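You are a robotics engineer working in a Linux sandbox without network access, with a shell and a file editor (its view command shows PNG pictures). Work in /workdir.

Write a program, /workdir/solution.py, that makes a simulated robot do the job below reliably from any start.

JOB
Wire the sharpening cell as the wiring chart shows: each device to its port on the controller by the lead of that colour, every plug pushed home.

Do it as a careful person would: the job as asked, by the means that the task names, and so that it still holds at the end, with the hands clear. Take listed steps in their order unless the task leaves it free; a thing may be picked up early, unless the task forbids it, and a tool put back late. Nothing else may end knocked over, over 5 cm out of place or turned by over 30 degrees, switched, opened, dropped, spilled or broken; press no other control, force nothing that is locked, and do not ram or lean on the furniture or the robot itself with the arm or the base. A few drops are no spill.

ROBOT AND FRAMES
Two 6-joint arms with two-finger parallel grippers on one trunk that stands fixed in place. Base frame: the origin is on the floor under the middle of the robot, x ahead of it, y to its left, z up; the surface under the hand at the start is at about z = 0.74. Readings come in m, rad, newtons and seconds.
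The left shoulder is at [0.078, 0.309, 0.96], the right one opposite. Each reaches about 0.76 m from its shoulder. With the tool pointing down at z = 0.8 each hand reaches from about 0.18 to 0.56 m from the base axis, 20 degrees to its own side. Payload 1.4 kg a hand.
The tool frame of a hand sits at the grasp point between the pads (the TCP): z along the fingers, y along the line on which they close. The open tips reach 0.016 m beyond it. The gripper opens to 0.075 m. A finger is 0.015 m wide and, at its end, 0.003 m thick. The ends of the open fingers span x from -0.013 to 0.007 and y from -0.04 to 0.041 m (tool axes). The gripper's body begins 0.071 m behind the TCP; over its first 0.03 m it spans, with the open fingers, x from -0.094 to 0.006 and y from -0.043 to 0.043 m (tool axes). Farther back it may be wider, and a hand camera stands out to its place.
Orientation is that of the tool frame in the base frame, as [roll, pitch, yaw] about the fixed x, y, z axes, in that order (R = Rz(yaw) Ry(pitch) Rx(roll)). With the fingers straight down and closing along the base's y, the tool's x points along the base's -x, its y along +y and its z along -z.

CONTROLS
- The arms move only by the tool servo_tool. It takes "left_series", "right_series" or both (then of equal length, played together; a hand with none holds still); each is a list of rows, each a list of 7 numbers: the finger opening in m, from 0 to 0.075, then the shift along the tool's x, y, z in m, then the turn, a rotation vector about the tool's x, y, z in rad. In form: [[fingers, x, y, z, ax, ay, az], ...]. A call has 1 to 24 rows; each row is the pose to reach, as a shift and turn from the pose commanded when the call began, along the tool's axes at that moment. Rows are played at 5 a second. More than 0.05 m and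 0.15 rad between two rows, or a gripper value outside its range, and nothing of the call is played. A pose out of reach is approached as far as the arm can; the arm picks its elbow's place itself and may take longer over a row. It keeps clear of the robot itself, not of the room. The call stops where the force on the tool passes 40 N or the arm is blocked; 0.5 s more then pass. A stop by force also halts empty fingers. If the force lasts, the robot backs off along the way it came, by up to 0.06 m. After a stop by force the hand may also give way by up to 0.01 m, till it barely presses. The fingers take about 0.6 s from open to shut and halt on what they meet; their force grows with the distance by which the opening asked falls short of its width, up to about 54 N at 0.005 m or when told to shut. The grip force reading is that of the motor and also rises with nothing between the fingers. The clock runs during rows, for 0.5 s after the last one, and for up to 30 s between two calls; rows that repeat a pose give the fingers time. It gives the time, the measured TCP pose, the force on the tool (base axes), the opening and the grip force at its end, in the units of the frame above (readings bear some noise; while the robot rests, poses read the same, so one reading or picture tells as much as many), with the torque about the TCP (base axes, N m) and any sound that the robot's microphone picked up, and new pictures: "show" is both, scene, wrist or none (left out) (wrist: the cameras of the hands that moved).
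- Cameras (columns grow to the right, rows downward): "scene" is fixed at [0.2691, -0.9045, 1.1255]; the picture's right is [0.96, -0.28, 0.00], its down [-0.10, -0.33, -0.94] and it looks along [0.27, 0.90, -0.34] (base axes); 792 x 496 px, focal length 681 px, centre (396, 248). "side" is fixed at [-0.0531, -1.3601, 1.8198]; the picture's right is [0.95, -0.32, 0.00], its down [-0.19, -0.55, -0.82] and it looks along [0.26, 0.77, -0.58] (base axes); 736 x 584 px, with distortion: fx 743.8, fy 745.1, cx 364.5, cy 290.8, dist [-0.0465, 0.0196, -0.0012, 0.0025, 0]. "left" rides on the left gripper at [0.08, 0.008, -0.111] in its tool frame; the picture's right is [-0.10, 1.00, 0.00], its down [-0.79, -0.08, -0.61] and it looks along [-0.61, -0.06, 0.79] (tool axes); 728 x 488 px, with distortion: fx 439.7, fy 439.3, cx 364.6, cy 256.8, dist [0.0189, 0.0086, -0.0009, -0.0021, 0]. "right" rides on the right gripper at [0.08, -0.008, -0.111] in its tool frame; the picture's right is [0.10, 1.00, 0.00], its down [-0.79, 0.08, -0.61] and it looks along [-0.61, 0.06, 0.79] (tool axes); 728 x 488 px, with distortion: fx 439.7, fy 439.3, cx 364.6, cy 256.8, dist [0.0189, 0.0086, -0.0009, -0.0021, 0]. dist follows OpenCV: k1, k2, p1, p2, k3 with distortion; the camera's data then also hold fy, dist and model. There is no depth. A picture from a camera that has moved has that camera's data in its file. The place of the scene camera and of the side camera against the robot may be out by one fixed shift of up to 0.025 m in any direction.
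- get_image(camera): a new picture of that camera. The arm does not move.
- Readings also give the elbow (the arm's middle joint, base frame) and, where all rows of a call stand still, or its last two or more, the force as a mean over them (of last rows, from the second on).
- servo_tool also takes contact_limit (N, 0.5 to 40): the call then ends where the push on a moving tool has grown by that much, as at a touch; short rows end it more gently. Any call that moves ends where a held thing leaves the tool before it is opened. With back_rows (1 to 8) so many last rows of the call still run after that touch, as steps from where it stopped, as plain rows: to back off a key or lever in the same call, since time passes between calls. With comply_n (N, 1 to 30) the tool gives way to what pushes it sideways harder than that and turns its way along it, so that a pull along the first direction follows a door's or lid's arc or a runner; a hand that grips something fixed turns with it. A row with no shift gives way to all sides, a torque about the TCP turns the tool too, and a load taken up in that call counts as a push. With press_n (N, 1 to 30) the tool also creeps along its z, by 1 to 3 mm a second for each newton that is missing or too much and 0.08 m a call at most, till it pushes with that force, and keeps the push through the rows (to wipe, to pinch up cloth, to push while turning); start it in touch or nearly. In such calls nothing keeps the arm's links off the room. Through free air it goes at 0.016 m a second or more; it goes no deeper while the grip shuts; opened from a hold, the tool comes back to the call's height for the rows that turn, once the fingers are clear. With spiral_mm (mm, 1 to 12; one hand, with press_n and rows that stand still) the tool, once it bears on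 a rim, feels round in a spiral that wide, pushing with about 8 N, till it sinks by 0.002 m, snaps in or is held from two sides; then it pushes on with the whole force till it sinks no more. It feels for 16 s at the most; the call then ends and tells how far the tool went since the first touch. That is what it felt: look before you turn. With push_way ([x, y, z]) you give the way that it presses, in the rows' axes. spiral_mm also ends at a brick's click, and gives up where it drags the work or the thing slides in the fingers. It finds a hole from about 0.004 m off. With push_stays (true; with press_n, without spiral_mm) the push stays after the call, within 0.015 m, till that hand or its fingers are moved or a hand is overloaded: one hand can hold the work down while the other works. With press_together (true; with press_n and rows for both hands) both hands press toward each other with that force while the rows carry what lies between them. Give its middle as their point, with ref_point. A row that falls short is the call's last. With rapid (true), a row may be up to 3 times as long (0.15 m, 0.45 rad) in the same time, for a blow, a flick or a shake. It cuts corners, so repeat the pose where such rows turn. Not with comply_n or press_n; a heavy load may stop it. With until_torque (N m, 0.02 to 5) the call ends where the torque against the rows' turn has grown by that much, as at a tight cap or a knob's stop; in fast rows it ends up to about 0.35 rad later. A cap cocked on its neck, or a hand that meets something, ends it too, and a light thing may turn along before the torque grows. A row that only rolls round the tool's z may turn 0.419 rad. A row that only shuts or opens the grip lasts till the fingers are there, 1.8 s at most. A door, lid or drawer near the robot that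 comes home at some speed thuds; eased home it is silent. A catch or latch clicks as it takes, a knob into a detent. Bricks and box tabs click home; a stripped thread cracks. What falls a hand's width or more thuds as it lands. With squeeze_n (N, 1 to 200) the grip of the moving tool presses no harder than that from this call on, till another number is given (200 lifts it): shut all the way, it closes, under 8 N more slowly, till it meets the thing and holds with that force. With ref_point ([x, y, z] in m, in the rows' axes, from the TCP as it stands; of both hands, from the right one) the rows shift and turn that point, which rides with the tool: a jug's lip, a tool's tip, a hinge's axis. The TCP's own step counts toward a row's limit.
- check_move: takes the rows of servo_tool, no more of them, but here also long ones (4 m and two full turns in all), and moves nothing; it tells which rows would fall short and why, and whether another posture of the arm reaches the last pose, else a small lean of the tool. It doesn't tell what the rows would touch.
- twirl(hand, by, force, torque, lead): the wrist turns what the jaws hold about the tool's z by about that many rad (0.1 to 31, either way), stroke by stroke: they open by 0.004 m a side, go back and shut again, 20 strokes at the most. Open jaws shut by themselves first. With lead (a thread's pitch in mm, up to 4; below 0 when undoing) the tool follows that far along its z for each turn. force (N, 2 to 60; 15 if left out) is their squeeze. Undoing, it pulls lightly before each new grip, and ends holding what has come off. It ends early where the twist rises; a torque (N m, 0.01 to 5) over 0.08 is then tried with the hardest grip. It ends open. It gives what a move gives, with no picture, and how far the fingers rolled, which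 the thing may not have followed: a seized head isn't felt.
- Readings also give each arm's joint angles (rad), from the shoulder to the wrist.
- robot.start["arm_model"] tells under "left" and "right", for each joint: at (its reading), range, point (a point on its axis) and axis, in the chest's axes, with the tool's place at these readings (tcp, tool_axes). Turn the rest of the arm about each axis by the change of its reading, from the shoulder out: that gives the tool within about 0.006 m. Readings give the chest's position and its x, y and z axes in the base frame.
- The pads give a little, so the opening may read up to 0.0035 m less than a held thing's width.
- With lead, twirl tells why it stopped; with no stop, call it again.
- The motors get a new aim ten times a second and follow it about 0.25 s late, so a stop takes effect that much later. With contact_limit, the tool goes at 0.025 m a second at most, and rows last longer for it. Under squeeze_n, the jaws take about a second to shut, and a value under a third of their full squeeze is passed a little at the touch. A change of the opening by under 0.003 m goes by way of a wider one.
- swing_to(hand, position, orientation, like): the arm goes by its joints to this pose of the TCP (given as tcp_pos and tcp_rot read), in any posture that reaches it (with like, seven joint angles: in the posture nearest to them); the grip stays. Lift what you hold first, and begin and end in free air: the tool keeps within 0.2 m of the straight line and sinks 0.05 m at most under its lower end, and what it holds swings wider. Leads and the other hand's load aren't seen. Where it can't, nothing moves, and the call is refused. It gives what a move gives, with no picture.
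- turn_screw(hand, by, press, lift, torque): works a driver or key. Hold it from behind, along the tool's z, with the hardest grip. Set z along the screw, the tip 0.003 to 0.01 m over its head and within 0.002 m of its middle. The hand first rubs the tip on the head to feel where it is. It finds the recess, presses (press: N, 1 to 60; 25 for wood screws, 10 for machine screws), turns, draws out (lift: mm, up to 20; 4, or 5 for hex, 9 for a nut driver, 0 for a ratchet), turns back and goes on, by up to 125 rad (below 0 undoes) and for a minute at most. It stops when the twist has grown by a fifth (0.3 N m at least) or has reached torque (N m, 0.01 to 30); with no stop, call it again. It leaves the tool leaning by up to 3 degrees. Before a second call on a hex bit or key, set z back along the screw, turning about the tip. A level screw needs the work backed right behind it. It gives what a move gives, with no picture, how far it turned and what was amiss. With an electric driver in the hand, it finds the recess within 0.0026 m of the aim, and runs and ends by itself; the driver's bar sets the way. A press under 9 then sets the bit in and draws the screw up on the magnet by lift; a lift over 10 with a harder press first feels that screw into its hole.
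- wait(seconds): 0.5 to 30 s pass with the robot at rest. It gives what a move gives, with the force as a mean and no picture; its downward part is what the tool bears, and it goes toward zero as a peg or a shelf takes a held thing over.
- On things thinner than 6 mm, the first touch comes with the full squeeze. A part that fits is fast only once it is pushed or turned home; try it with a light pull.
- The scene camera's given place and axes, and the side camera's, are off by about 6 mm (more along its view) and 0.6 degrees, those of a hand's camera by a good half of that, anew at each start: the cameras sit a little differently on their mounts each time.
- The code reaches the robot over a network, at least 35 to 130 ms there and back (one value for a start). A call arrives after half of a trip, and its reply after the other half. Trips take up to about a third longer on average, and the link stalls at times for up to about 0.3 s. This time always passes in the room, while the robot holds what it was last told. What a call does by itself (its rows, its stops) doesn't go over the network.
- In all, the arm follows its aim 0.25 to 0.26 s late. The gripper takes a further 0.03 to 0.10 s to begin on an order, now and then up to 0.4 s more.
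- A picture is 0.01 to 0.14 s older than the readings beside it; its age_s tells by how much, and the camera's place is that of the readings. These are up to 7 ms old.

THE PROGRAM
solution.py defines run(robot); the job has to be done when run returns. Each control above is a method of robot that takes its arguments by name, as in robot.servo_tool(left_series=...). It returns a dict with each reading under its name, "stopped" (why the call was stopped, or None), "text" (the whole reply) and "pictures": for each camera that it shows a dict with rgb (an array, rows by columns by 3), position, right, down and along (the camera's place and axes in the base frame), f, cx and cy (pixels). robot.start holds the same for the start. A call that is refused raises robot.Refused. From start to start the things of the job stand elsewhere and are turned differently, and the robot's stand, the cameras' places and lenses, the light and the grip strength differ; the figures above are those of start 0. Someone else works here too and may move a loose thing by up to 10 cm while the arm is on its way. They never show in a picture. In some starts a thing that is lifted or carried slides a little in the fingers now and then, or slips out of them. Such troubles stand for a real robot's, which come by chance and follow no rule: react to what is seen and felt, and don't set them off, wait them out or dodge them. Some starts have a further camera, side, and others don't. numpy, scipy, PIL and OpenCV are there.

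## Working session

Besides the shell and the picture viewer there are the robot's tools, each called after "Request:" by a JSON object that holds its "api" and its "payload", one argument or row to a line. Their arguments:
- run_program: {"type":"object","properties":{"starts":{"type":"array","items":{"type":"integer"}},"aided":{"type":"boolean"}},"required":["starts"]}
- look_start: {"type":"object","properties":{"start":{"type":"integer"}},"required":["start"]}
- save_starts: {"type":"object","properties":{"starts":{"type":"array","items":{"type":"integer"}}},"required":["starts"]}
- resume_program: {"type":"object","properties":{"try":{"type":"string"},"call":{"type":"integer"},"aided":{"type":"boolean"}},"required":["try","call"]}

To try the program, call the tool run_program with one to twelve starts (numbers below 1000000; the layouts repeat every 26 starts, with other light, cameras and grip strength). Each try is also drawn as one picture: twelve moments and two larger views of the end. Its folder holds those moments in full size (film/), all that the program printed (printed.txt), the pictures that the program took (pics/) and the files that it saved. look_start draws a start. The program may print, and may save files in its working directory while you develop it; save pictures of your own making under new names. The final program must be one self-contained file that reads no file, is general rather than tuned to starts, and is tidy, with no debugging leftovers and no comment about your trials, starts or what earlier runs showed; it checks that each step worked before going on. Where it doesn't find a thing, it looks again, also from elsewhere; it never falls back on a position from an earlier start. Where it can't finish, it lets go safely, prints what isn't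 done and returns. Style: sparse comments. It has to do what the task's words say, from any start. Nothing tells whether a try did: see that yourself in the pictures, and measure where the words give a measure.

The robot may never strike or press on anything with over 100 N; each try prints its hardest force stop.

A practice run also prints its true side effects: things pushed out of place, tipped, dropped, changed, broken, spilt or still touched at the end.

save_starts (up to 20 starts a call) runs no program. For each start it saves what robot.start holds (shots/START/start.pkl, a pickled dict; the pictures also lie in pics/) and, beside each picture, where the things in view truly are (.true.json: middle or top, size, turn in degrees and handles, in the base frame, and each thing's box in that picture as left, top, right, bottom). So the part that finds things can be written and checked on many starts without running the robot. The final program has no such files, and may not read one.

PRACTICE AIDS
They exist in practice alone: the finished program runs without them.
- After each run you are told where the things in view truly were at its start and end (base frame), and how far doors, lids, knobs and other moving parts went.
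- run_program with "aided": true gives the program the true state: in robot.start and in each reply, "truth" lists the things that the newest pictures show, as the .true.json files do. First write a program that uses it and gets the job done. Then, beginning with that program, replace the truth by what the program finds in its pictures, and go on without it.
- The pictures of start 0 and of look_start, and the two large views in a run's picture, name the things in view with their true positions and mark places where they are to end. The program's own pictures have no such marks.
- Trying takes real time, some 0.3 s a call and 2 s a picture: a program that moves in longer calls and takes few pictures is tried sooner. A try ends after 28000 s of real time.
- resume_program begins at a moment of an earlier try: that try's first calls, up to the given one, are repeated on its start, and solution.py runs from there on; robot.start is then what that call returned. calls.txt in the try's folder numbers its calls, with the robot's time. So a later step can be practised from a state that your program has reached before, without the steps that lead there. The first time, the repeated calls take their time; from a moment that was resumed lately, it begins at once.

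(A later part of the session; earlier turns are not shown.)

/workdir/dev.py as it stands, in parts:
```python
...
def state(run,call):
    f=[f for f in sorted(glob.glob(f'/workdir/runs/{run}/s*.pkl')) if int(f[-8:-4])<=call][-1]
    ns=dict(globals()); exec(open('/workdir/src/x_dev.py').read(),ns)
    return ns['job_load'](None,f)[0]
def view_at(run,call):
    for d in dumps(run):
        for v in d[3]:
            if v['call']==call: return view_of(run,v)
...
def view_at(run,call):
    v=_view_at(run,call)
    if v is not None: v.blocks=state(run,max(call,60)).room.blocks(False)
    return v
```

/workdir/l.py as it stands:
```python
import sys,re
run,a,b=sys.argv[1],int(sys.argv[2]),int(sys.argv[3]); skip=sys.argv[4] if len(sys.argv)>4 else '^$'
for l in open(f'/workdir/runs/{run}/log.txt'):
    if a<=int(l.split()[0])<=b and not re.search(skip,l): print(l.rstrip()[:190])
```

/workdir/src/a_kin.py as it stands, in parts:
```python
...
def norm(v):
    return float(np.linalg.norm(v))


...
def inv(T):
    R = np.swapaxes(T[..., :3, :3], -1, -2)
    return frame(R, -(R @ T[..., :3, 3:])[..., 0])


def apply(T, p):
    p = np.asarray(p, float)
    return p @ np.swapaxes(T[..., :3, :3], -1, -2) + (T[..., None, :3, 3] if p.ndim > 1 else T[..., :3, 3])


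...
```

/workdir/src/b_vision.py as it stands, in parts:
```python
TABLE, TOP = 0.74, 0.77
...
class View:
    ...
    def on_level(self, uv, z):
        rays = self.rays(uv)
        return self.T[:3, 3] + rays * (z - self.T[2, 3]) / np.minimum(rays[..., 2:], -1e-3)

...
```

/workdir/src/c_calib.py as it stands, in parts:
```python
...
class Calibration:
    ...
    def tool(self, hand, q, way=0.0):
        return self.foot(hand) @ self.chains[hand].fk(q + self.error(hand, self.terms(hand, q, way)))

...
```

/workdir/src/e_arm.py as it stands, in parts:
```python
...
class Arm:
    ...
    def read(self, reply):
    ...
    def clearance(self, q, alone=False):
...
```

View /workdir/tmp/m.png

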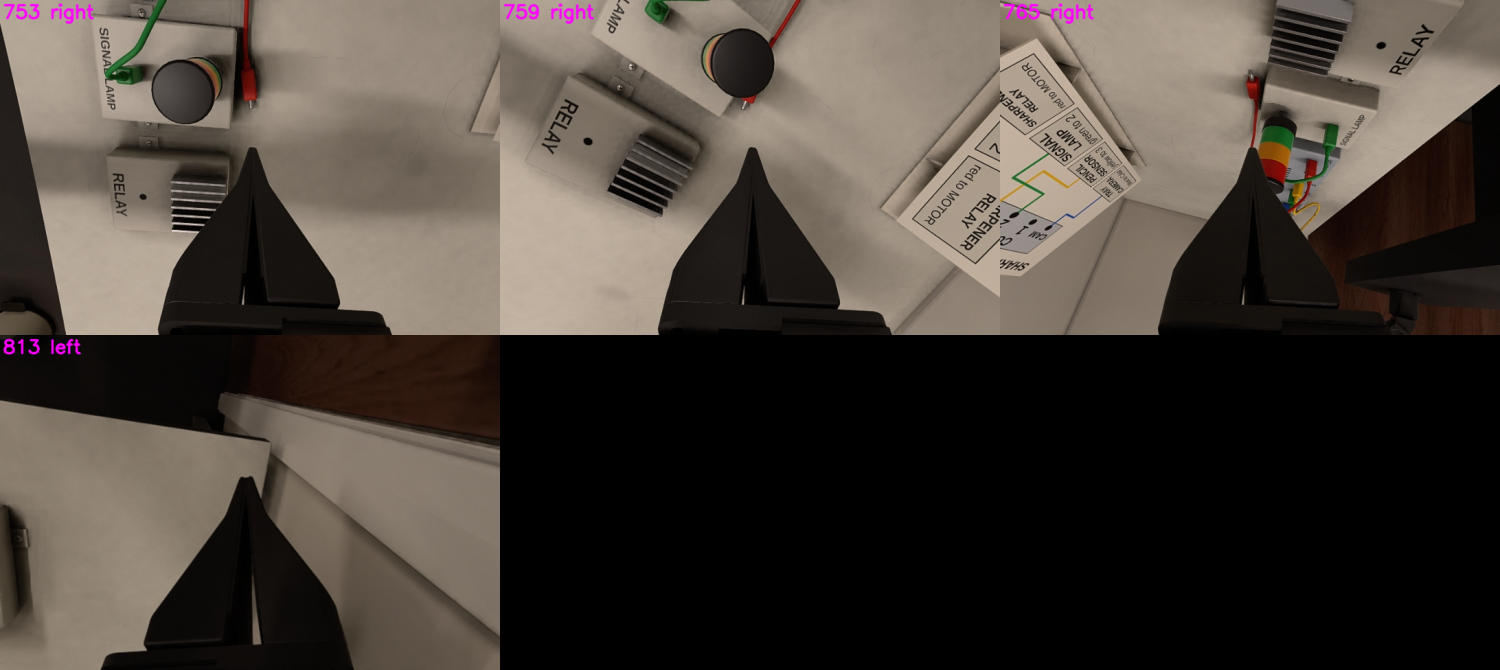

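```bash
cd /workdir && cat > tmp/q7.py <<'E'
from dev import *
job=state('039_start39',813); print('row',job.cal.place)
v=view_at('039_start39',813); k=728/500
print('corner',[apply(inv(job.cal.row),v.on_level(np.array(u)*k,TABLE)) for u in ([271,441-335],[0,401-335],[263,497-335])])
v=view_at('039_start39',753); print('near',[apply(inv(job.cal.row),v.on_level(np.array(u)*k,TABLE)) for u in ([2,45],[65,330])])
for c in (797,800,805,811,813):
    v=view_at('039_start39',c); a=job.arms[0]; print(c,apply(inv(job.cal.row),v.tool[:3,3]),apply(inv(job.cal.row),v.T[:3,3]),a.clearance(v.q[None],True),v.q)
import re
for run in ('034','037','039'):
  for d in sorted(glob.glob('runs/%s_start*'%run)):
    L=open(d+'/log.txt').read().splitlines(); row=None; o=[]
    for i,l in enumerate(L):
        w=l.split()
        if w[1]=='survey': row=np.array([float(x) for x in re.search(r'\((.*?)\)',l).group(1).split()])
        if w[1]=='DONE' and w[2] in ('red',) and not o:
            pl=[x for x in L[:i] if ' plan red' in x][-1]; p=np.array([float(x) for x in re.search(r'\((.*?)\)',pl).group(1).split()])
            f0=[x for x in L[:i] if ' find red' in x and 'TRUE [' in x][0]
            T0=np.array([eval(x) for x in re.findall(r'\[[-\d., ]+\](?= t)',f0)]); 
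            f=[x for x in L[i:] if ' find red' in x and 'TRUE [' in x][:3]
            T=np.array([eval(x) for y in f for x in re.findall(r'\[[-\d., ]+\](?= t)',y)]); T=T[np.abs(T[:,:2]-row-[0,-.105]).sum(1)>.03]
            other=T0[np.linalg.norm(T0-p,axis=1).argmax()]
            nxt=[x for x in L[i:] if ' plan red' in x or 'SETBACK' in x][0].split()
            o=[w[3],'first',(p[:2]-row).round(2),'other',(other[:2]-row).round(2),'->',(T[0]-np.r_[row,TABLE]).round(2) if len(T) else None,'bow',' '.join(w[4:6]),nxt[1],nxt[4]]
    print(d[5:],*o)
E
PYTHONPATH=$PYTHONPATH:. python3 tmp/q7.py
```

```text
row [0.405 0.02 ]
corner [array([-0.124,  0.597,  0.74 ]), array([-0.122,  0.36 ,  0.74 ]), array([-0.064,  0.6  ,  0.74 ])]
near [array([-0.13, -0.19,  0.74]), array([-0.127, -0.552,  0.74 ])]
797 [-0.117  0.49   0.923] [-0.1    0.381  0.986] [0.071] [-0.561  0.366  1.667  1.269  2.121  1.012]
800 [-0.224  0.55   0.923] [-0.312  0.561  1.015] [0.034] [-1.035 -0.037  2.104  0.88   1.504 -1.203]
805 [-0.207  0.588  0.925] [-0.263  0.563  1.035] [-0.002] [-0.837  0.12   2.061  0.724  1.983 -1.045]
811 [-0.084  0.534  0.926] [-0.066  0.425  0.988] [0.028] [-0.611  0.559  1.368  1.347  2.129  0.963]
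813 [-0.115  0.54   0.926] [-0.156  0.511  1.042] [0.02] [-0.665  0.6    1.34   1.394  1.859 -0.288]
034_start14 MOTOR first [ 0.27 -0.21] other [ 0.21 -0.33] -> [ 0.2  -0.25  0.01] bow (0.470 -0.882 plan 11.90
034_start15 MOTOR first [ 0.28 -0.22] other [ 0.26 -0.34] -> [ 0.19 -0.23  0.01] bow (0.943 -0.332 plan 11.70
034_start16 MOTOR first [ 0.18 -0.27] other [ 0.13 -0.14] -> [ 0.08 -0.14  0.01] bow (0.178 0.984 plan 9.95
034_start17 MOTOR first [ 0.2  -0.15] other [ 0.19 -0.29] -> [ 0.16 -0.28  0.01] bow (0.768 -0.640 plan 11.69
034_start18 MOTOR first [ 0.17 -0.37] other [ 0.21 -0.23] -> [ 0.12 -0.25  0.01] bow (0.338 0.941 plan 12.69
034_start19 MOTOR first [ 0.14 -0.35] other [ 0.17 -0.21] -> [ 0.14 -0.24  0.01] bow (0.164 0.986 plan 12.84
034_start20 MOTOR first [ 0.16 -0.26] other [ 0.15 -0.4 ] -> [ 0.16 -0.3   0.01] bow (0.938 -0.346 plan 10.20
034_start21 MOTOR first [ 0.17 -0.1 ] other [ 0.2  -0.23] -> [ 0.17 -0.24  0.01] bow (0.988 -0.155 plan 12.15
034_start22 MOTOR first [ 0.14 -0.36] other [ 0.16 -0.21] -> [ 0.12 -0.24  0.01] bow (0.169 0.986 plan 12.99
034_start23 MOTOR first [ 0.18 -0.24] other [ 0.19 -0.37] -> [ 0.17 -0.22  0.01] bow (0.764 -0.645 plan 10.36
034_start24 MOTOR first [ 0.2  -0.32] other [ 0.13 -0.2 ] -> [ 0.11 -0.17  0.01] bow (0.163 0.986 plan 29.05
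034_start25 MOTOR first [ 0.28 -0.24] other [ 0.24 -0.11] -> [ 0.2  -0.11  0.01] bow (0.332 0.943 plan 13.68
037_start26 MOTOR first [ 0.24 -0.22] other [ 0.2  -0.34] -> [ 0.16 -0.31  0.01] bow (0.501 -0.865 plan 9.81
037_start27 MOTOR first [ 0.15 -0.25] other [ 0.16 -0.38] -> [ 0.16 -0.27  0.01] bow  plan 11.36
037_start28 MOTOR first [ 0.18 -0.2 ] other [ 0.25 -0.32] -> [ 0.2  -0.25  0.01] bow (0.939 -0.343 plan 12.20
037_start29 MOTOR first [ 0.17 -0.31] other [ 0.15 -0.17] -> [ 0.13 -0.18  0.01] bow (0.358 0.934 plan 14.70
037_start30 MOTOR first [ 0.16 -0.1 ] other [ 0.14 -0.24] -> [ 0.13 -0.25  0.01] bow (0.502 -0.865 plan 11.96
037_start31 MOTOR first [ 0.25 -0.12] other [ 0.25 -0.25] -> [ 0.18 -0.22  0.01] bow (0.942 -0.334 plan 10.21
037_start32 MOTOR first [ 0.22 -0.12] other [ 0.22 -0.25] -> [ 0.19 -0.26  0.01] bow (0.866 -0.500 plan 11.94
037_start33 MOTOR first [ 0.24 -0.2 ] other [ 0.25 -0.34] -> [ 0.16 -0.27  0.01] bow (0.946 -0.324 plan 10.61
037_start34 MOTOR first [ 0.16 -0.26] other [ 0.16 -0.4 ] -> [ 0.14 -0.28  0.01] bow (0.876 -0.483 plan 11.28
037_start35 MOTOR first [ 0.18 -0.32] other [ 0.14 -0.19] -> [ 0.1  -0.16  0.01] bow (0.195 0.981 SETBACK red
037_start36 MOTOR first [ 0.22 -0.34] other [ 0.14 -0.22] -> [ 0.1  -0.24  0.01] bow (0.346 0.938 plan 23.82
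037_start37 MOTOR first [ 0.27 -0.19] other [ 0.32 -0.32] -> [ 0.19 -0.18  0.01] bow (0.937 -0.348 plan 10.91
039_start38 MOTOR first [ 0.15 -0.27] other [ 0.24 -0.38] -> [ 0.2  -0.24  0.01] bow (0.950 0.311 plan 11.67
039_start39 MOTOR first [ 0.12 -0.38] other [ 0.14 -0.24] -> [ 0.1  -0.2   0.01] bow (0.186 0.982 SETBACK red
039_start40 MOTOR first [ 0.27 -0.21] other [ 0.21 -0.33] -> [ 0.21 -0.24  0.01] bow (0.496 -0.868 plan 11.68
039_start41 MOTOR first [ 0.28 -0.22] other [ 0.26 -0.34] -> [ 0.19 -0.26  0.01] bow (0.770 -0.638 plan 11.11
039_start42 MOTOR first [ 0.18 -0.27] other [ 0.13 -0.14] -> [ 0.08 -0.13  0.01] bow (0.187 0.982 plan 9.39
039_start43 MOTOR first [ 0.2  -0.15] other [ 0.19 -0.29] -> [ 0.17 -0.25  0.01] bow (0.749 -0.662 plan 10.90
039_start44 MOTOR first [ 0.17 -0.37] other [ 0.21 -0.23] -> [ 0.09 -0.1   0.01] bow (-0.192 0.981 plan 12.99
039_start45 MOTOR first [ 0.14 -0.34] other [ 0.17 -0.21] -> [ 0.12 -0.18  0.01] bow (0.176 0.984 plan 11.94
039_start46 MOTOR first [ 0.16 -0.26] other [ 0.15 -0.4 ] -> [ 0.11 -0.28  0.01] bow (0.946 -0.325 SETBACK red
039_start47 MOTOR first [ 0.17 -0.1 ] other [ 0.2  -0.23] -> [ 0.18 -0.24  0.01] bow (0.986 -0.169 plan 12.02
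039_start56 MOTOR first [ 0.16 -0.1 ] other [ 0.14 -0.24] -> [ 0.12 -0.26  0.01] bow (0.496 -0.868 plan 12.49
039_start61 MOTOR first [ 0.18 -0.32] other [ 0.14 -0.19] -> [ 0.1  -0.17  0.01] bow (0.164 0.986 SETBACK red
```

```bash
cd /workdir && grep -H " tow " runs/03[479]*/log.txt | sed -E 's/runs.0//; s/_start/ /; s/.log.txt://' | awk '{$1=$1};1' | paste - - | sed -E 's/\t[0-9]+ [0-9]+ [0-9]+ tow/ /' | cut -c1-130; python3 l.py 039_start41 630 646 | cut -c1-250;  python3 l.py 039_start46 500 556 '  fit|label|overlain|option'| cut -c1-250
```

```text
34 14 521 tow left (0.488 0.136 0.765) (0.8 1.6 3.0) gap 0.0087  to (0.538 0.107 0.762) 2.25
34 15 490 tow left (0.443 0.055 0.757) (-0.054 -0.043 -0.161) gap 0.0019  to (0.523 0.188 0.765) 1.86
34 16 324 tow left (0.485 0.055 0.755) (-4.7 -2.3 12.3) gap 0.0002  to (0.555 0.147 0.761) 2.31
34 16 695 tow left (0.510 0.136 0.755) (-0.692 0.607 -0.127) gap 0.0026  to (0.523 0.221 0.767) 1.31
34 17 591 tow right (0.645 -0.148 0.755) (1.8 0.8 2.3) gap 0  to (0.583 -0.044 0.762) 1.92
34 17 818 tow right (0.491 -0.082 0.755) (-0.8 -0.5 1.3) gap 0  to (0.316 -0.079 0.766) 3.06
34 18 407 tow left (0.588 0.252 0.756) (-0.482 -0.441 0.136) gap 0  to (0.598 0.136 0.766) 3.09
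34 19 319 tow right (0.471 -0.067 0.755) (2.7 5.1 1.9) gap 0.0021  to (0.298 -0.060 0.765) 3.14
34 23 295 tow right (0.439 -0.066 0.755) (-1.3 -0.9 0.2) gap 0.002  to (0.513 -0.095 0.764) 1.37
34 24 135 tow right (0.385 -0.131 0.785) (-7.2 -5.2 2.2) gap 0.0023  to (0.499 -0.043 0.774) 2.82
34 24 165 tow right (0.487 -0.087 0.828) (-0.7 0.4 -1.2) gap 0.0015  to (0.323 -0.100 0.773) 3.20
34 24 329 tow right (0.524 -0.160 0.780) (0.231 0.824 -0.500) gap 0.0019  to (0.341 0.048 0.770) 6.21
34 25 554 tow left (0.493 0.074 0.755) (-3.7 1.8 1.2) gap 0.0022  to (0.316 0.058 0.767) 3.14
37 27 614 tow left (0.565 0.105 0.755) (0.844 0.446 0.152) gap 0.0014  to (0.536 -0.023 0.767) 1.62
37 35 483 tow right (0.485 -0.138 0.755) (-2.0 -0.9 -0.2) gap 0.0018  to (0.280 -0.046 0.766) 3.32
37 36 562 tow left (0.498 0.151 0.755) (-1.7 0.2 -0.1) gap 0.0017  to (0.543 0.233 0.763) 2.22
39 39 772 tow right (0.494 -0.113 0.755) (-5.1 -3.4 4.7) gap 0  to (0.286 0.020 0.767) 3.15
39 39 888 tow right (0.501 -0.038 0.786) (1.2 -0.0 1.2) gap 0.0017  to (0.544 -0.214 0.763) 1.74
39 39 923 tow right (0.488 -0.235 0.776) (-10.8 2.0 4.6) gap 0.0002  to (0.535 -0.046 0.763) 0.82
39 391210 tow right (0.424 -0.118 0.830) (1.1 0.8 -0.5) gap 0.0018	39 391210 tow to (0.489 -0.058 0.769) 1.14
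39 391364 tow right (0.476 -0.107 0.755) (-0.009 0.019 0.159) gap 0.0168	39 391364 tow to (0.296 -0.051 0.760) 3.14
39 391447 tow right (0.335 -0.118 0.803) (0.0 0.1 -1.2) gap 0.0026	39 391447 tow to (0.478 -0.086 0.768) 1.84
39 391567 tow right (0.469 -0.137 0.785) (-1.5 2.7 0.8) gap 0.0019	39 391567 tow to (0.314 -0.100 0.764) 3.65
39 41 830 tow right (0.430 -0.274 0.785) (3.9 0.6 1.3) gap 0.0019  to (0.505 -0.287 0.766) 1.93
39 43 724 tow right (0.436 -0.146 0.785) (-0.225 0.664 0.793) gap 0.0018  to (0.477 -0.110 0.768) 2.63
39 44 422 tow left (0.592 0.251 0.756) (-0.528 0.083 0.653) gap 0.0011  to (0.352 0.030 0.766) 3.30
39 44 556 tow left (0.481 0.103 0.755) (-3.3 2.1 -0.0) gap 0.0018  to (0.524 0.162 0.766) 1.80
39 44 949 tow left (0.493 0.117 0.763) (-0.6 0.5 -2.1) gap 0.0019  to (0.512 0.056 0.764) 2.15
39 441043 tow left (0.477 0.060 0.755) (-0.209 -0.276 0.916) gap 0.0021	39 441043 tow to (0.506 0.114 0.767) 1.66
39 46 649 tow left (0.514 0.181 0.778) (0.449 -0.091 -0.628) gap 0  to (0.533 0.145 0.767) 2.99
39 46 754 tow right (0.328 0.055 0.755) (0.6 1.1 2.3) gap 0  to (0.270 0.118 0.763) 3.81
39 46 961 tow right (0.480 -0.254 0.768) (2.3 2.0 1.4) gap 0.0001  to (0.580 -0.113 0.763) 1.44
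39 461020 tow left (0.288 0.133 0.755) (-3.1 2.6 3.6) gap 0.0016	39 461020 tow to (0.501 0.121 0.767) 1.02
39 461422 tow right (0.490 -0.238 0.755) (1.4 0.5 1.4) gap 0.005	39 461422 tow to (0.530 -0.272 0.763) 4.36
39 47 500 tow left (0.528 0.192 0.755) (-0.880 0.267 -0.961) gap 0.0022  to (0.314 0.024 0.767) 3.24
39 61 710 tow right (0.485 -0.159 0.755) (-2.5 -1.1 4.1) gap 0.0025  to (0.561 -0.203 0.764) 3.19
 633 at (0.100 -0.665 0.407) giver moved 0.16 load (0.000 0.000 0.000 0.000 0.000 0.000)
 634 squeeze 10 -0.80
 635 squeeze 200 -1.50
 637    ! servo_tool None {'right hand out of reac': 'row 2 (row 2: the arm would meet the other arm; short by 0.004 m and 0.0 rad)'}
 640    ! servo_tool None {'right hand out of reac': 'row 1 (row 1: the arm would meet the other arm; short by 0.018 m and 0.017 rad)'}
 641    ! REFUSED swing_to it found no way there; nothing moved
 643    ! servo_tool None {'right hand out of reac': 'row 2 (row 2: the arm would meet the other arm; short by 0.007 m and 0.035 rad)'}
 643    ! REFUSED swing_to it found no way there; nothing moved
 643    ! REFUSED swing_to it found no way there; nothing moved
 643    ! REFUSED swing_to it found no way there; nothing moved
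 643    ! REFUSED swing_to it found no way there; nothing moved
 644 SETBACK red the right arm was stopped on its way
 645 lay down (0.492 -0.104 0.780) 2.88
 501 touch (0.345 -0.760 0.111) load (0.0 0.0 -1.5 0.9 0.0 0.0)
 502 shut left [phi 113.7 psi -105 s 10.0 off 2.4 y 0.1] 0.0091 None
 504 in hand left [phi 113.7 psi -90 s 10.0 off 2.4 y 0.0] -> [phi 113.3 psi -90 s 10.3 off 1.7 y -0.2] 0.82 0.0091 TRUE (-10.0 -2.2 -0.7) tilt 82 yaw -165.0
 504 SETBACK blue the hands cannot pass the blue plug
 504 lay down (0.535 0.090 0.758) 0.49
 511    ! servo_tool None {'heard': 'thud'}
 515 find blue 0 left [] 2 TRUE [0.405, 0.125, 0.784] t1 y-178.0 z[0.761, 0.807] [0.503, 0.056, 0.748] t90 y-18.0 z[0.74, 0.757]
 517 find blue 1 left ['(0.491 0.053 0.749)'] 1 TRUE [0.405, 0.125, 0.784] t1 y-178.0 z[0.761, 0.807] [0.503, 0.056, 0.748] t90 y-18.0 z[0.74, 0.757]
 517 plan blue camera 14.11 (0.491 0.053 0.749) (0.428 0.904 0.000) left rear
 517 aim 3.98 [phi 100.0 psi -90 s -7.0 off -0.0 y 0.0] skew 8.285e-17 tilt 0 q2 1.06
 520   again 0.90 (0.491 0.053 0.747) (0.418 0.908 -0.011) (0.017 1.000)
 520 aim 4.00 [phi 100.0 psi -90 s -7.0 off -0.0 y -0.0] skew 1.308e-15 tilt 0 q2 1.05
 528 low (-0.8 7.1 -1.0) 1.00 0 TRUE (-10.9 -1.9 -1.5) tilt 92 yaw 82.0
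 537 touch (-1.1 0.5 -1.9) load (0.000 0.000 -0.721 0.000 0.000 0.000)
 538 shut left [phi 99.9 psi -90 s -6.5 off -2.0 y 1.1] 0.0091 None
 540 in hand left [phi 99.9 psi -90 s -6.5 off -2.0 y 0.0] -> [phi 99.5 psi -90 s -8.4 off -0.4 y -0.2] 0.91 0.0091 TRUE (-10.4 -2.7 -3.1) tilt 91 yaw 134.0
 540 meet left 3.65 (0.381 0.186 0.949) (-0.470 0.841 -0.270) [phi -105.0 psi 180 s 11.0 off -0.0 y 0.0] q2 1.54 1.27
 543 in hand: slid? 0.56 [phi 99.5 psi -90 s -8.5 off -0.3 y -0.2]
 543 in hand left [phi 99.5 psi -90 s -8.4 off -0.4 y -0.2] -> [phi 99.4 psi -90 s -13.3 off -4.0 y 0.3] 0.72 0.0091 TRUE (-7.6 4.0 2.1) tilt 75 yaw -112.0
 546    ! servo_tool None {'right hand out of reac': 'row 2 (row 2: the arm would meet the other arm; short by 0.011 m and 0.052 rad)'}
 546    ! REFUSED swing_to it found no way there; nothing moved
 547 RETAKE the right arm was stopped on its way
 549    ! servo_tool None {'right hand out of reac': 'row 1 (row 1: the arm would meet the other arm; short by 0.016 m and 0.035 rad)'}
 549    ! REFUSED swing_to it found no way there; nothing moved
 551    ! servo_tool None {'right hand out of reac': 'row 2 (row 2: the arm would meet the other arm; short by 0.003 m and 0.017 rad)'}
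 551    ! REFUSED swing_to it found no way there; nothing moved
 551    ! REFUSED swing_to it found no way there; nothing moved
 552 SETBACK blue the right arm was stopped on its way
 554    ! servo_tool None {'right hand out of reac': 'row 1 (row 1: the arm would meet the other arm; short by 0.021 m and 0.017 rad)'}
 554    ! REFUSED swing_to it found no way there; nothing moved
 556    ! servo_tool None {'right hand out of reac': 'row 1 (row 1: the arm would meet the other arm; short by 0.003 m and 0.017 rad)'}
 556    ! REFUSED swing_to it found no way there; nothing moved
```

```bash
cd /workdir && wc -l src/*.py && cat src/h_hands.py
```

```text
   162 src/a_kin.py
   287 src/b_vision.py
   195 src/c_calib.py
   105 src/d_room.py
   309 src/e_arm.py
   266 src/f_plan.py
   287 src/g_find.py
   402 src/h_hands.py
   289 src/i_job.py
    94 src/x_dev.py
  2396 total
def between_pads(H, colour, gap):
    """The pose that a plug takes between shut pads, given how far apart they stay."""
    phi, s = grip_of(H)
    R = turns(-EY, phi) @ H[:3, :3]
    before = np.arctan2(R[1, 0], R[0, 0])
    psi = (np.round(before / (5 * DEG)) + np.arange(-12, 13)) * 5 * DEG
    grips = held(phi, psi, 0.0)
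    width = width_in(colour, grips)
    miss = np.abs(width - PAD_GIVE - gap) + (width > width_in(colour, H) + 0.002)
    best = ((miss / 0.0005) ** 2 + ((psi - before) / 0.45) ** 2 + 1.5 * (np.abs(np.sin(2 * psi)) > 0.1)).argmin()
    if miss[best] > 0.0016:
        raise Setback('the %s plug is not between the fingers' % colour)
    R = grips[best, :3, :3]
    return frame(R, apply(H, s * EZ) * [1, 0, 1] - s * R[:, 2])


def in_hand(arm, colour, depth=0.0006, tipping=0.005):
    """Looks how the plug sits in the fingers; depth and tipping tell how little is known of that."""
    expected = between_pads(arm.plug, colour, arm.gap)
    view = arm.look()
    ray = expected[:3, 3] - view.mount[:3, 3]
    B = frame(turns(EY, np.arctan2(ray[0], ray[2])), np.zeros(3))

    def fit(slid, tipped, depth, tipping):
        H = frame(turns(EY, tipped), PAD) @ shifted(expected, slid * expected[:3, 2] - PAD)
        H, agree, disagree = fit_plug([view], colour, inv(B) @ H, [0.004, 0.0006, depth, 0.008, tipping, 0.008],
                                      [inv(B) @ view.mount])
        return (agree - disagree) / (agree + disagree + 0.05) - 0.4 * abs(tipped), B @ H

    score, H = fit(0, 0, depth, tipping)
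    if score < 0.6 or norm((H - expected)[::2, 3]) > 0.0012 + 1.5 * depth:
        say('in hand: slid?', score, gripinfo(H))  #D
        moves = [(slid, 0) for slid in (0, -0.005, 0.005, -0.01, 0.01)] + [(0, k * 0.2) for k in (-3, -2, -1, 1, 2, 3)]
        moved = max((fit(*move, 0.002, max(tipping, 0.025)) for move in moves), key=lambda option: option[0])
        if moved[0] > 0.65 or lacking(view, colour, inv(view.mount) @ expected) > 0.1:
            score, H = moved
        else:
            # It is in its place, but its cable or the background blurs its outline.
            say('in hand: blurred', moved[0], gripinfo(moved[1]))  #D
            score, H = 0.5, H if apart(H, expected)[0] < 0.0025 else expected
    say('in hand', arm.hand, gripinfo(arm.plug), '->', gripinfo(H), score, arm.gap, truthof(view, view.tool @ H, colour))  #D
    view.fitted = inv(view.mount) @ H
    dump('hand', [view], colour)  #D
    if score < 0.25:
        raise Setback('the %s plug is not seen in the fingers' % colour)
    arm.plug = H
    return view


def park(arm):
    T = frame(attitude(0, 25 * DEG), [0.3, 0.36 * arm.side, 1.04])
    if apart(arm.T, T)[0] > 0.03:
        arm.travel(T)


def fold(arm):
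    """Shuts the empty fingers, which then hide less; they open again if they meet something."""
    if arm.opening > 0:
        arm.grip(0.0, 3)
        if arm.gap > 0.0008:
            say('FOLD caught', arm.gap)  #D
            arm.grip(0.05, 3)


def pick(arm, colour, plug, front):
    """Takes a loose plug by its front or its rear and lifts it."""
    def aim():
        cost, T, opening = picking(arm, plug, colour, front)
        if not np.isfinite(cost):
            raise Awkward('the %s plug is out of reach' % colour)
        say('aim', cost, gripinfo(inv(T) @ plug.pose), 'skew', np.arcsin(T[:3, 1] @ plug.pose[:3, 2]) / DEG, 'tilt', np.arcsin(T[2, 1]) / DEG, 'q2', arm.postures(T)[2])  #D
        # The fingers stay shut down to this height, so that no cable that arches above gets between them.
        height = 0.021 + 0.016 * np.tan(min(np.arcsin(abs(plug.pose[2, 2])), 65 * DEG))
        if height > 0.05:
            arm.opening = opening
        return T, unit(EZ - T[2, 1] * T[:3, 1]), opening, height

    park(arm.other)
    fold(arm)
    T, up, opening, height = aim()
    try:
        arm.travel(T, short_by=0.055 * up)
        view = arm.look()
        plug = find_again(view, plug, colour, arm.room)
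        dump('hover', view, colour, [inv(view.T) @ plug.pose] if plug else [])  #D
        if plug is None:
            raise Setback('the %s plug is no longer where it was' % colour)
        T, up, opening, height = aim()
        if apart(arm.T, T)[1] > 0.6:
            arm.travel(T, short_by=0.055 * up)
        arm.move(shifted(T, 0.055 * up), 0.015)
        arm.move(shifted(T, height * up), 0.012, 0.003)
        arm.grip(opening, 3)
        arm.move(shifted(T, 0.018 * up), 0.012, 0.002)
        view = arm.look()
        P, agree, disagree = fit_plug([view], colour, plug.pose, [0.004, 0.004, 0.004, 0.03, 0.03, 0.15])
        ray = P[:3, 3] - view.T[:3, 3]
        P = shifted(P, -ray / ray[2] * max(P[2, 3] - plug.pose[2, 3] - 0.001, 0))
        dump('low', view, colour)  #D
        say('low', (P - plug.pose)[:3, 3] * 1e3, agree, disagree, truthof(view, P, colour))  #D
        if agree - 0.6 * disagree < 0.35:
            raise Setback('the %s plug is no longer where it was' % colour)
        T = P @ inv(plug.pose) @ T
        arm.move(shifted(T, 0.01 * up), 0.006, 0.0015)
        arm.move(T, 0.004)
        arm.settle(T, (0.0018, 0.0018, 0.0012), tries=2)
        arm.settle(T, 0.0035, tries=4)
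        say('touch', (arm.T - T)[:3, 3] * 1e3, 'load', arm.load * 1e3)  #D
        if apart(arm.T, T)[0] > 0.006:
            raise Awkward('the fingers do not get down to the %s plug' % colour)
        H = inv(arm.T) @ P
        arm.grip(0.0, 4)
        say('shut', arm.hand, gripinfo(H), arm.gap, arm.reply['stopped'])  #D
        arm.plug = between_pads(H, colour, arm.gap)
    finally:
        arm.room.tried.append(T)
    lift_clear(arm, colour)


def lift_clear(arm, colour):
    """Lifts a plug that has just been gripped, and puts it back if another lead's cable comes up with it."""
    T = arm.T
    for rise, depth, tipping in ((0.04, 0.0015, 0.06), (0.035, 0.001, 0.02)):
        arm.withdraw(0, rise, 0.012)
        if not in_jaws(in_hand(arm, colour, depth, tipping), colour, arm.room) or len(arm.room.tried) > 5:
            return
    arm.move(shifted(T, 0.004 * EZ), 0.01)
    let_go(arm)
    raise Setback('another cable is caught with the %s plug' % colour)


def taking(giver, colour, socket):
    """The grips by which the other hand may take a held plug, their costs, and the plug's poses when home."""
    taker = giver.other
    rear, rear_costs = rear_grips(colour)
    if grip_of(giver.plug)[1] > 0:
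        grips, (costs, homes) = rear, insertion(taker, socket, colour, rear)
        costs = costs + rear_costs
    else:
        (grips, costs), homes = front_grips(colour), None
        later = insertion(giver, socket, colour, rear)[0] + rear_costs
        good = later < later.min() + 1.5
        costs = costs + [np.min(crowding(taker, G, giver, rear[good], colour) + later[good], initial=np.inf) for G in grips]
    return grips, costs + crowding(giver, giver.plug, taker, grips, colour), homes


def take(giver, colour, P, G):
    """Brings a held plug to the pose P, where the other hand shuts on it with the grip G."""
    taker = giver.other
    giver.travel(P @ inv(giver.plug), 0.025)
    seen = in_hand(giver, colour)
    if crowding(giver, giver.plug, taker, G[None], colour)[0] > 7.5:
        raise Setback('the %s plug has shifted in the fingers' % colour)
    P = giver.T @ giver.plug
    taker.opening = width_in(colour, G) + SPREAD + 0.012
    taker.travel(backed(P @ inv(G), 0.05))
    for back in (0.03, 0.012):
        taker.move(backed(P @ inv(G), back), 0.012, 0.002)
        view = taker.look()
        before = P  #D
        P = aligned(view, colour, P, 0.008 + 0.3 * back)
        camera = shifted(giver.T @ seen.mount, P[:3, 3] - (giver.T @ giver.plug)[:3, 3])
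        Q, agree, disagree = fit_plug([view, seen], colour, P, [0.003] * 3 + [0.05] * 3, [view.T, camera])
        say('take', (inv(taker.T) @ Q - inv(taker.T) @ before)[:3, 3] * 1e3, np.degrees(apart(P, Q)[1]), agree, disagree, truthof(view, Q, colour))  #D
        dump('take', [view], colour)  #D
        if disagree > 0.45 * agree:
            raise Setback('the other hand does not make out the %s plug' % colour)
        P = Q
        taker.opening = width_in(colour, G) + SPREAD
    before = giver.T @ giver.plug
    taker.move(P @ inv(G), 0.005, 0.001)
    H = inv(taker.T) @ giver.T @ giver.plug @ inv(before) @ P
    say('at', (H - G)[:3, 3] * 1e3, 'giver moved', apart(giver.T @ giver.plug, before)[0] * 1e3, 'load', taker.load * 1e3)  #D
    if apart(G, H)[0] > 0.0035:
        raise Setback('the hands did not meet to pass the %s plug' % colour)
    for squeeze, excess in ((10, 0.001), (200, 0.0003)):
        taker.grip(0.0, 6, squeeze_n=squeeze)
        say('squeeze', squeeze, (taker.gap - width_in(colour, G)) * 1e3)  #D
        if taker.gap > width_in(colour, G) + excess:
            taker.grip(taker.gap + SPREAD, 3, squeeze_n=200)
            raise Setback('the fingers caught more than the %s plug' % colour)
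    taker.plug = between_pads(H, colour, taker.gap)


def hand_over(giver, colour, socket, spot, anchor):
    """Passes a plug to the other hand, which takes it by the free end."""
    taker, shun = giver.other, []
    while taker.plug is None:
        cost, P, G = meeting(giver, taker, *taking(giver, colour, socket), spot, anchor, shun)
        if not np.isfinite(cost) or len(shun) == 3:
            raise Setback('the hands cannot pass the %s plug' % colour)
        say('meet', giver.hand, cost, P[:3, 3], P[:3, 2], gripinfo(G), 'q2', giver.postures(P @ inv(giver.plug))[2], taker.postures(P @ inv(G))[2])  #D
        try:
            take(giver, colour, P, G)
        except Setback:
            say('RETAKE', sys.exc_info()[1])  #D
            shun.append((P, G))
            if apart(taker.T, giver.T)[0] < 0.1:
                taker.grip(taker.gap + SPREAD if taker.opening == 0 else taker.opening, 3)
                taker.withdraw(0.05)
            park(taker)
            in_hand(giver, colour)
    giver.grip(giver.gap + SPREAD, 3)
    giver.plug = None
    giver.withdraw(0.03, pace=0.01)
    giver.withdraw(0.035, pace=0.02)
    park(giver)
    in_hand(taker, colour, 0.0025, 0.02)


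def pin_at(arm, colour, R, place):
    """The tool's pose that puts the held plug's tip at a place, with the plug turned as R."""
    return frame(R, place - R @ pin_tip(colour)) @ inv(arm.plug)


def opening_of(socket, view, cal, level):
    """Where a picture shows a socket's opening, by the marks around it if it is hidden."""
    places = apply(cal.row, MARKS)
    marks = view.marks()
    pairs = match_marks(marks, places, 0.005)
    uv = view.project(cal.socket(socket))
    if len(pairs):
        weight = 1 / (np.linalg.norm(places[pairs[:, 0]] - cal.socket(socket), axis=1) + 0.015) ** 2
        uv = uv + np.average(marks[pairs[:, 1], :2] - view.project(places[pairs[:, 0]]), 0, weight)
    say('hole', list(SOCKETS).index(socket) in pairs[:, 0], len(pairs), uv - view.project(cal.socket(socket)))  #D
    return view.on_level(uv, level)


def lower(arm, colour, R, place, within):
    """Lets the pin down on a place until it rests there, within so much, or is well below it; returns its offset."""
    tip, stalls = apply(arm.plug, pin_tip(colour)), 0
    T = pin_at(arm, colour, R, place + 0.004 * EZ)
    arm.move(T, 0.004)
    arm.settle(T, (within, within, 0.002), tip, 5)
    lowest, grit, load = apply(arm.T, tip)[2], arm.grit.copy(), arm.load
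    trace = [(apply(arm.T, tip) - place) * 1e3]  #D
    for _ in range(16):
        arm.settle(pin_at(arm, colour, R, np.r_[place[:2], lowest - 0.0022 - 0.001 * min(stalls, 2)]), 0.0008, tip, 1)
        at = apply(arm.T, tip)
        stalls, lowest = (stalls + 1, lowest) if at[2] > lowest - 0.0006 else (0, at[2])
        # What stops the pin is not the joints' friction.
        arm.grit, arm.load = grit.copy(), load
        trace.append((at - place) * 1e3)  #D
        if stalls >= 3 and norm((at - place)[:2]) < within or stalls == 7 or lowest < place[2] - 0.006:
            break
    say('lower', *['%.1f,%.1f,%.1f' % tuple(t) for t in trace], 'load', load * 1e3, truthof(None, arm.T @ arm.plug, colour))  #D
    return at - place


def push_home(arm, colour, level):
    """Presses the held plug down, harder step by step; returns whether it snapped home."""
    tip = apply(arm.plug, pin_tip(colour))
    sunk = level - apply(arm.T, tip)[2]
    trace = []  #D
    for force in (4, 8, 11, 14, 17, 20):
        if arm.snapped or force > 14 and sunk < 0.0015 and level - apply(arm.T, tip)[2] < 0.006:
            break
        if arm.press(force, tip):
            break
        trace.append('%d:%.1f' % (force, (apply(arm.T, tip)[2] - level) * 1e3))  #D
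    if arm.snapped:
        arm.press(10, tip)
    arm.relax()
    say('push', *trace, 'relaxed', (apply(arm.T, tip)[2] - level) * 1e3, arm.snapped, truthof(None, arm.T @ arm.plug, colour))  #D
    return arm.snapped


def cable_by(view, colour, hole):
    """The direction in which a picture with the held plug shows a cable lying on the seat round a hole, or None."""
    steps = np.arange(-0.011, 0.011, 0.0005)
    spots = np.c_[tuple(grid(steps, steps, 0.0017))]
    others = (view.vivid & (silhouette(view, colour, view.fitted, 0.002) == 0)).astype(np.uint8)
    # A cable that looks too thick hangs in the air, nearer to the camera.
    near = spots[sample(thinner(others, 0.0051 * view.scale(hole)), view.project(hole + spots)) > 0.5, :2]
    if len(near): say('cable by', len(near), np.sort(np.linalg.norm(near, axis=1))[:12:11] * 1e3)  #D
    if len(near) < 100 or (np.linalg.norm(near, axis=1) < PLUGS[colour][0][1]).sum() < 12:
        return None
    normal = np.linalg.eigh(np.cov(near.T))[1][:, 0]
    return np.r_[normal * np.copysign(1, near.mean(0) @ normal), 0]


def rake(arm, colour, R, hole, way):
    """Pushes a cable away from a socket with the held plug's pin."""
    start = hole + 0.007 * (np.cross(EZ, way) - way)
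    turn, length = grid(np.arange(-1, 2) * 40 * DEG, (0.025, 0.035, 0.045))
    ends = pin_at(arm, colour, R, start + turns(EZ, turn) @ way * length[:, None] - 0.001 * EZ)
    cost = strain(arm, ends, arm.gap)[0] - 100 * length * np.cos(turn)
    say('RAKE', way, cost.min(), length[cost.argmin()])  #D
    if np.isfinite(cost.min()):
        arm.withdraw(0, 0.012)
        arm.move(pin_at(arm, colour, R, start + 0.012 * EZ), 0.01)
        lower(arm, colour, R, start, 0.003)
        arm.move(ends[cost.argmin()], 0.004)
        arm.withdraw(0, 0.015)
        arm.move(pin_at(arm, colour, R, hole + 0.012 * EZ), 0.01)


def insert(arm, colour, socket):
    """One go at a socket with the held plug."""
    cal = arm.cal
    (cost,), (home,) = insertion(arm, socket, colour, arm.plug[None])
    say('insert', colour, socket, arm.hand, cost, 'q2', arm.postures(home @ inv(arm.plug))[2])  #D
    if not np.isfinite(cost):
        raise Setback('the %s plug is held badly for its socket' % colour)
    R = home[:3, :3]
    arm.room.tried.append(home @ inv(arm.plug))
    arm.travel(pin_at(arm, colour, R, cal.socket(socket) + 0.018 * EZ), 0.025)
    view = in_hand(arm, colour)
    if cal.learn(view):
        note_labels(view, arm.room)
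    hole = opening_of(socket, view, cal, TOP)
    away = unit((hole - view.T[:3, 3]) * [1, 1, 0])
    # With the pin's tip resting beside the opening, one picture tells how far apart they are.
    offset = lower(arm, colour, R, hole + away * beside(colour), 0.002)
    if norm(offset[:2]) > 0.006 or offset[2] > 0.006:
        raise Setback('something holds the %s plug back' % colour)
    view = in_hand(arm, colour)
    level = np.clip(apply(arm.T @ arm.plug, pin_tip(colour))[2], TOP - 0.008, TOP + 0.008)
    hole = opening_of(socket, view, cal, level)
    dump('socket', view, colour, marks=[hole])  #D
    way = cable_by(view, colour, hole)
    if way is not None:
        rake(arm, colour, R, hole, way)
    spots = np.c_[tuple(grid(np.arange(-6, 7) * 0.0005, np.arange(-6, 7) * 0.0005, 0))]
    chance, drift = np.exp(-((spots ** 2).sum(1) - 0.3 * (spots @ away) ** 2) / 0.002 ** 2), np.zeros(3)
    for _ in range(4):
        aim = spots[chance.argmax()] - drift
        arm.withdraw(0, level + 0.006 - apply(arm.T @ arm.plug, pin_tip(colour))[2])
        arm.snapped = False
        offset = lower(arm, colour, R, hole + aim, 0.0008) * [1, 1, 0]
        say('landed', (aim + offset) * 1e3, 'away', away)  #D
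        if norm(offset) < 0.005 and push_home(arm, colour, level) or arm.snapped:
            return
        chance *= 1 - 0.9 * np.exp(-((spots - aim - offset) ** 2).sum(1) / 0.0015 ** 2)
        drift = np.clip(0.6 * offset, -0.002, 0.002)
    raise Setback('the %s plug did not go into %s' % (colour, socket))


def seat_plug(arm, colour, socket, spot, anchor):
    """Passes a held plug between the hands until one has it right, and puts it in; returns that arm."""
    for _ in range(3):
        for _ in range(3):
            if insertion(arm, socket, colour, arm.plug[None])[0][0] < 12:
                break
            hand_over(arm, colour, socket, spot, anchor)
            arm = arm.other
        if attempt(insert, arm, colour, socket):
            return arm
        arm.withdraw(0, 0.03)
        in_hand(arm, colour)
    raise Setback('the %s plug does not go into %s' % (colour, socket))


def let_go(arm):
    """Opens the fingers and draws them up out of the cable's way."""
    arm.grip(max(arm.gap + RELEASE + PAD_GIVE, 0.016), 3)
    arm.plug = None
    arm.withdraw(0.02, 0.015, 0.01)
    arm.follow(arm.column(arm.q, 0.92), 0.02)
    arm.opening = 0.05
    arm.follow(arm.column(arm.q, 0.96), 0.01)


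def lay_down(arm, colour, places, costs):
    """Lays the held plug on the table at one of some places."""
    k, yaw, lean = grid(np.arange(len(places)), np.arange(-90, 91, 15) * DEG, np.arange(-15, 46, 10) * DEG)
    T = frame(attitude(yaw, lean), places[k])
    P = T @ arm.plug
    low = np.minimum(apply(P, np.array([pin_tip(colour), -0.02 * EZ]))[..., 2].min(1) - 0.005, T[:, 2, 3] - 0.016)
    T = shifted(T, np.outer(TABLE + 0.002 - low, EZ))
    cost = (costs[k] + strain(arm, T, 0.03)[0] + 3 * P[:, 2, 2] ** 2 + 0.5 * P[:, 0, 2]
            + 100 * np.maximum(arm.span(T) - 0.22, 0))
    T = T[cost.argmin()]
    say('lay down', T[:3, 3], cost.min())  #D
    arm.travel(T, 0.02, 0.02 * EZ)
    arm.move(T, 0.006)
    let_go(arm)


def tow(arm, T, plug, places, costs):
    """Takes a cable between the fingers at the pose T and carries its plug to one of some places."""
    park(arm.other)
    arm.opening = TOWING
    arm.room.tried.append(T)
    arm.travel(T, 0.025, 0.025 * EZ)
    arm.move(shifted(T, 0.015 * EZ), 0.01, 0.002)
    arm.move(T, 0.005)
    arm.settle(T, (0.002, 0.002, 0.001), tries=2)
    arm.grip(0.0, 4)
    say('tow', arm.hand, T[:3, 3], (arm.T - T)[:3, 3] * 1e3, 'gap', arm.gap)  #D
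    hanging = min(norm(T[:3, 3] - plug), 0.15)
    k, share = grid(np.arange(len(places)), (1.0, 0.75, 0.5))
    shifts = (places[k] - plug) * [1, 1, 0] * share[:, None]
    goals = shifted(T, shifts + (TABLE + 0.02 + 0.1 * hanging - T[2, 3]) * EZ)
    cost = costs[k] + strain(arm, goals, TOWING)[0] + 4 * (1 - share) + 8 * short(np.linalg.norm(shifts, axis=1), 0.08)
    if arm.room.anchor is not None:
        slack = min(0.32 - 1.2 * hanging, 0.22)
        cost += 60 * np.maximum(np.linalg.norm(goals[:, :3, 3] - arm.room.anchor, axis=1) - slack, 0)
    say('tow to', goals[cost.argmin(), :3, 3], cost.min())  #D
    if np.isfinite(cost.min()):
        arm.travel(goals[cost.argmin()], 0.02, level=TOP + 0.05 + 0.5 * hanging)
    let_go(arm)
```

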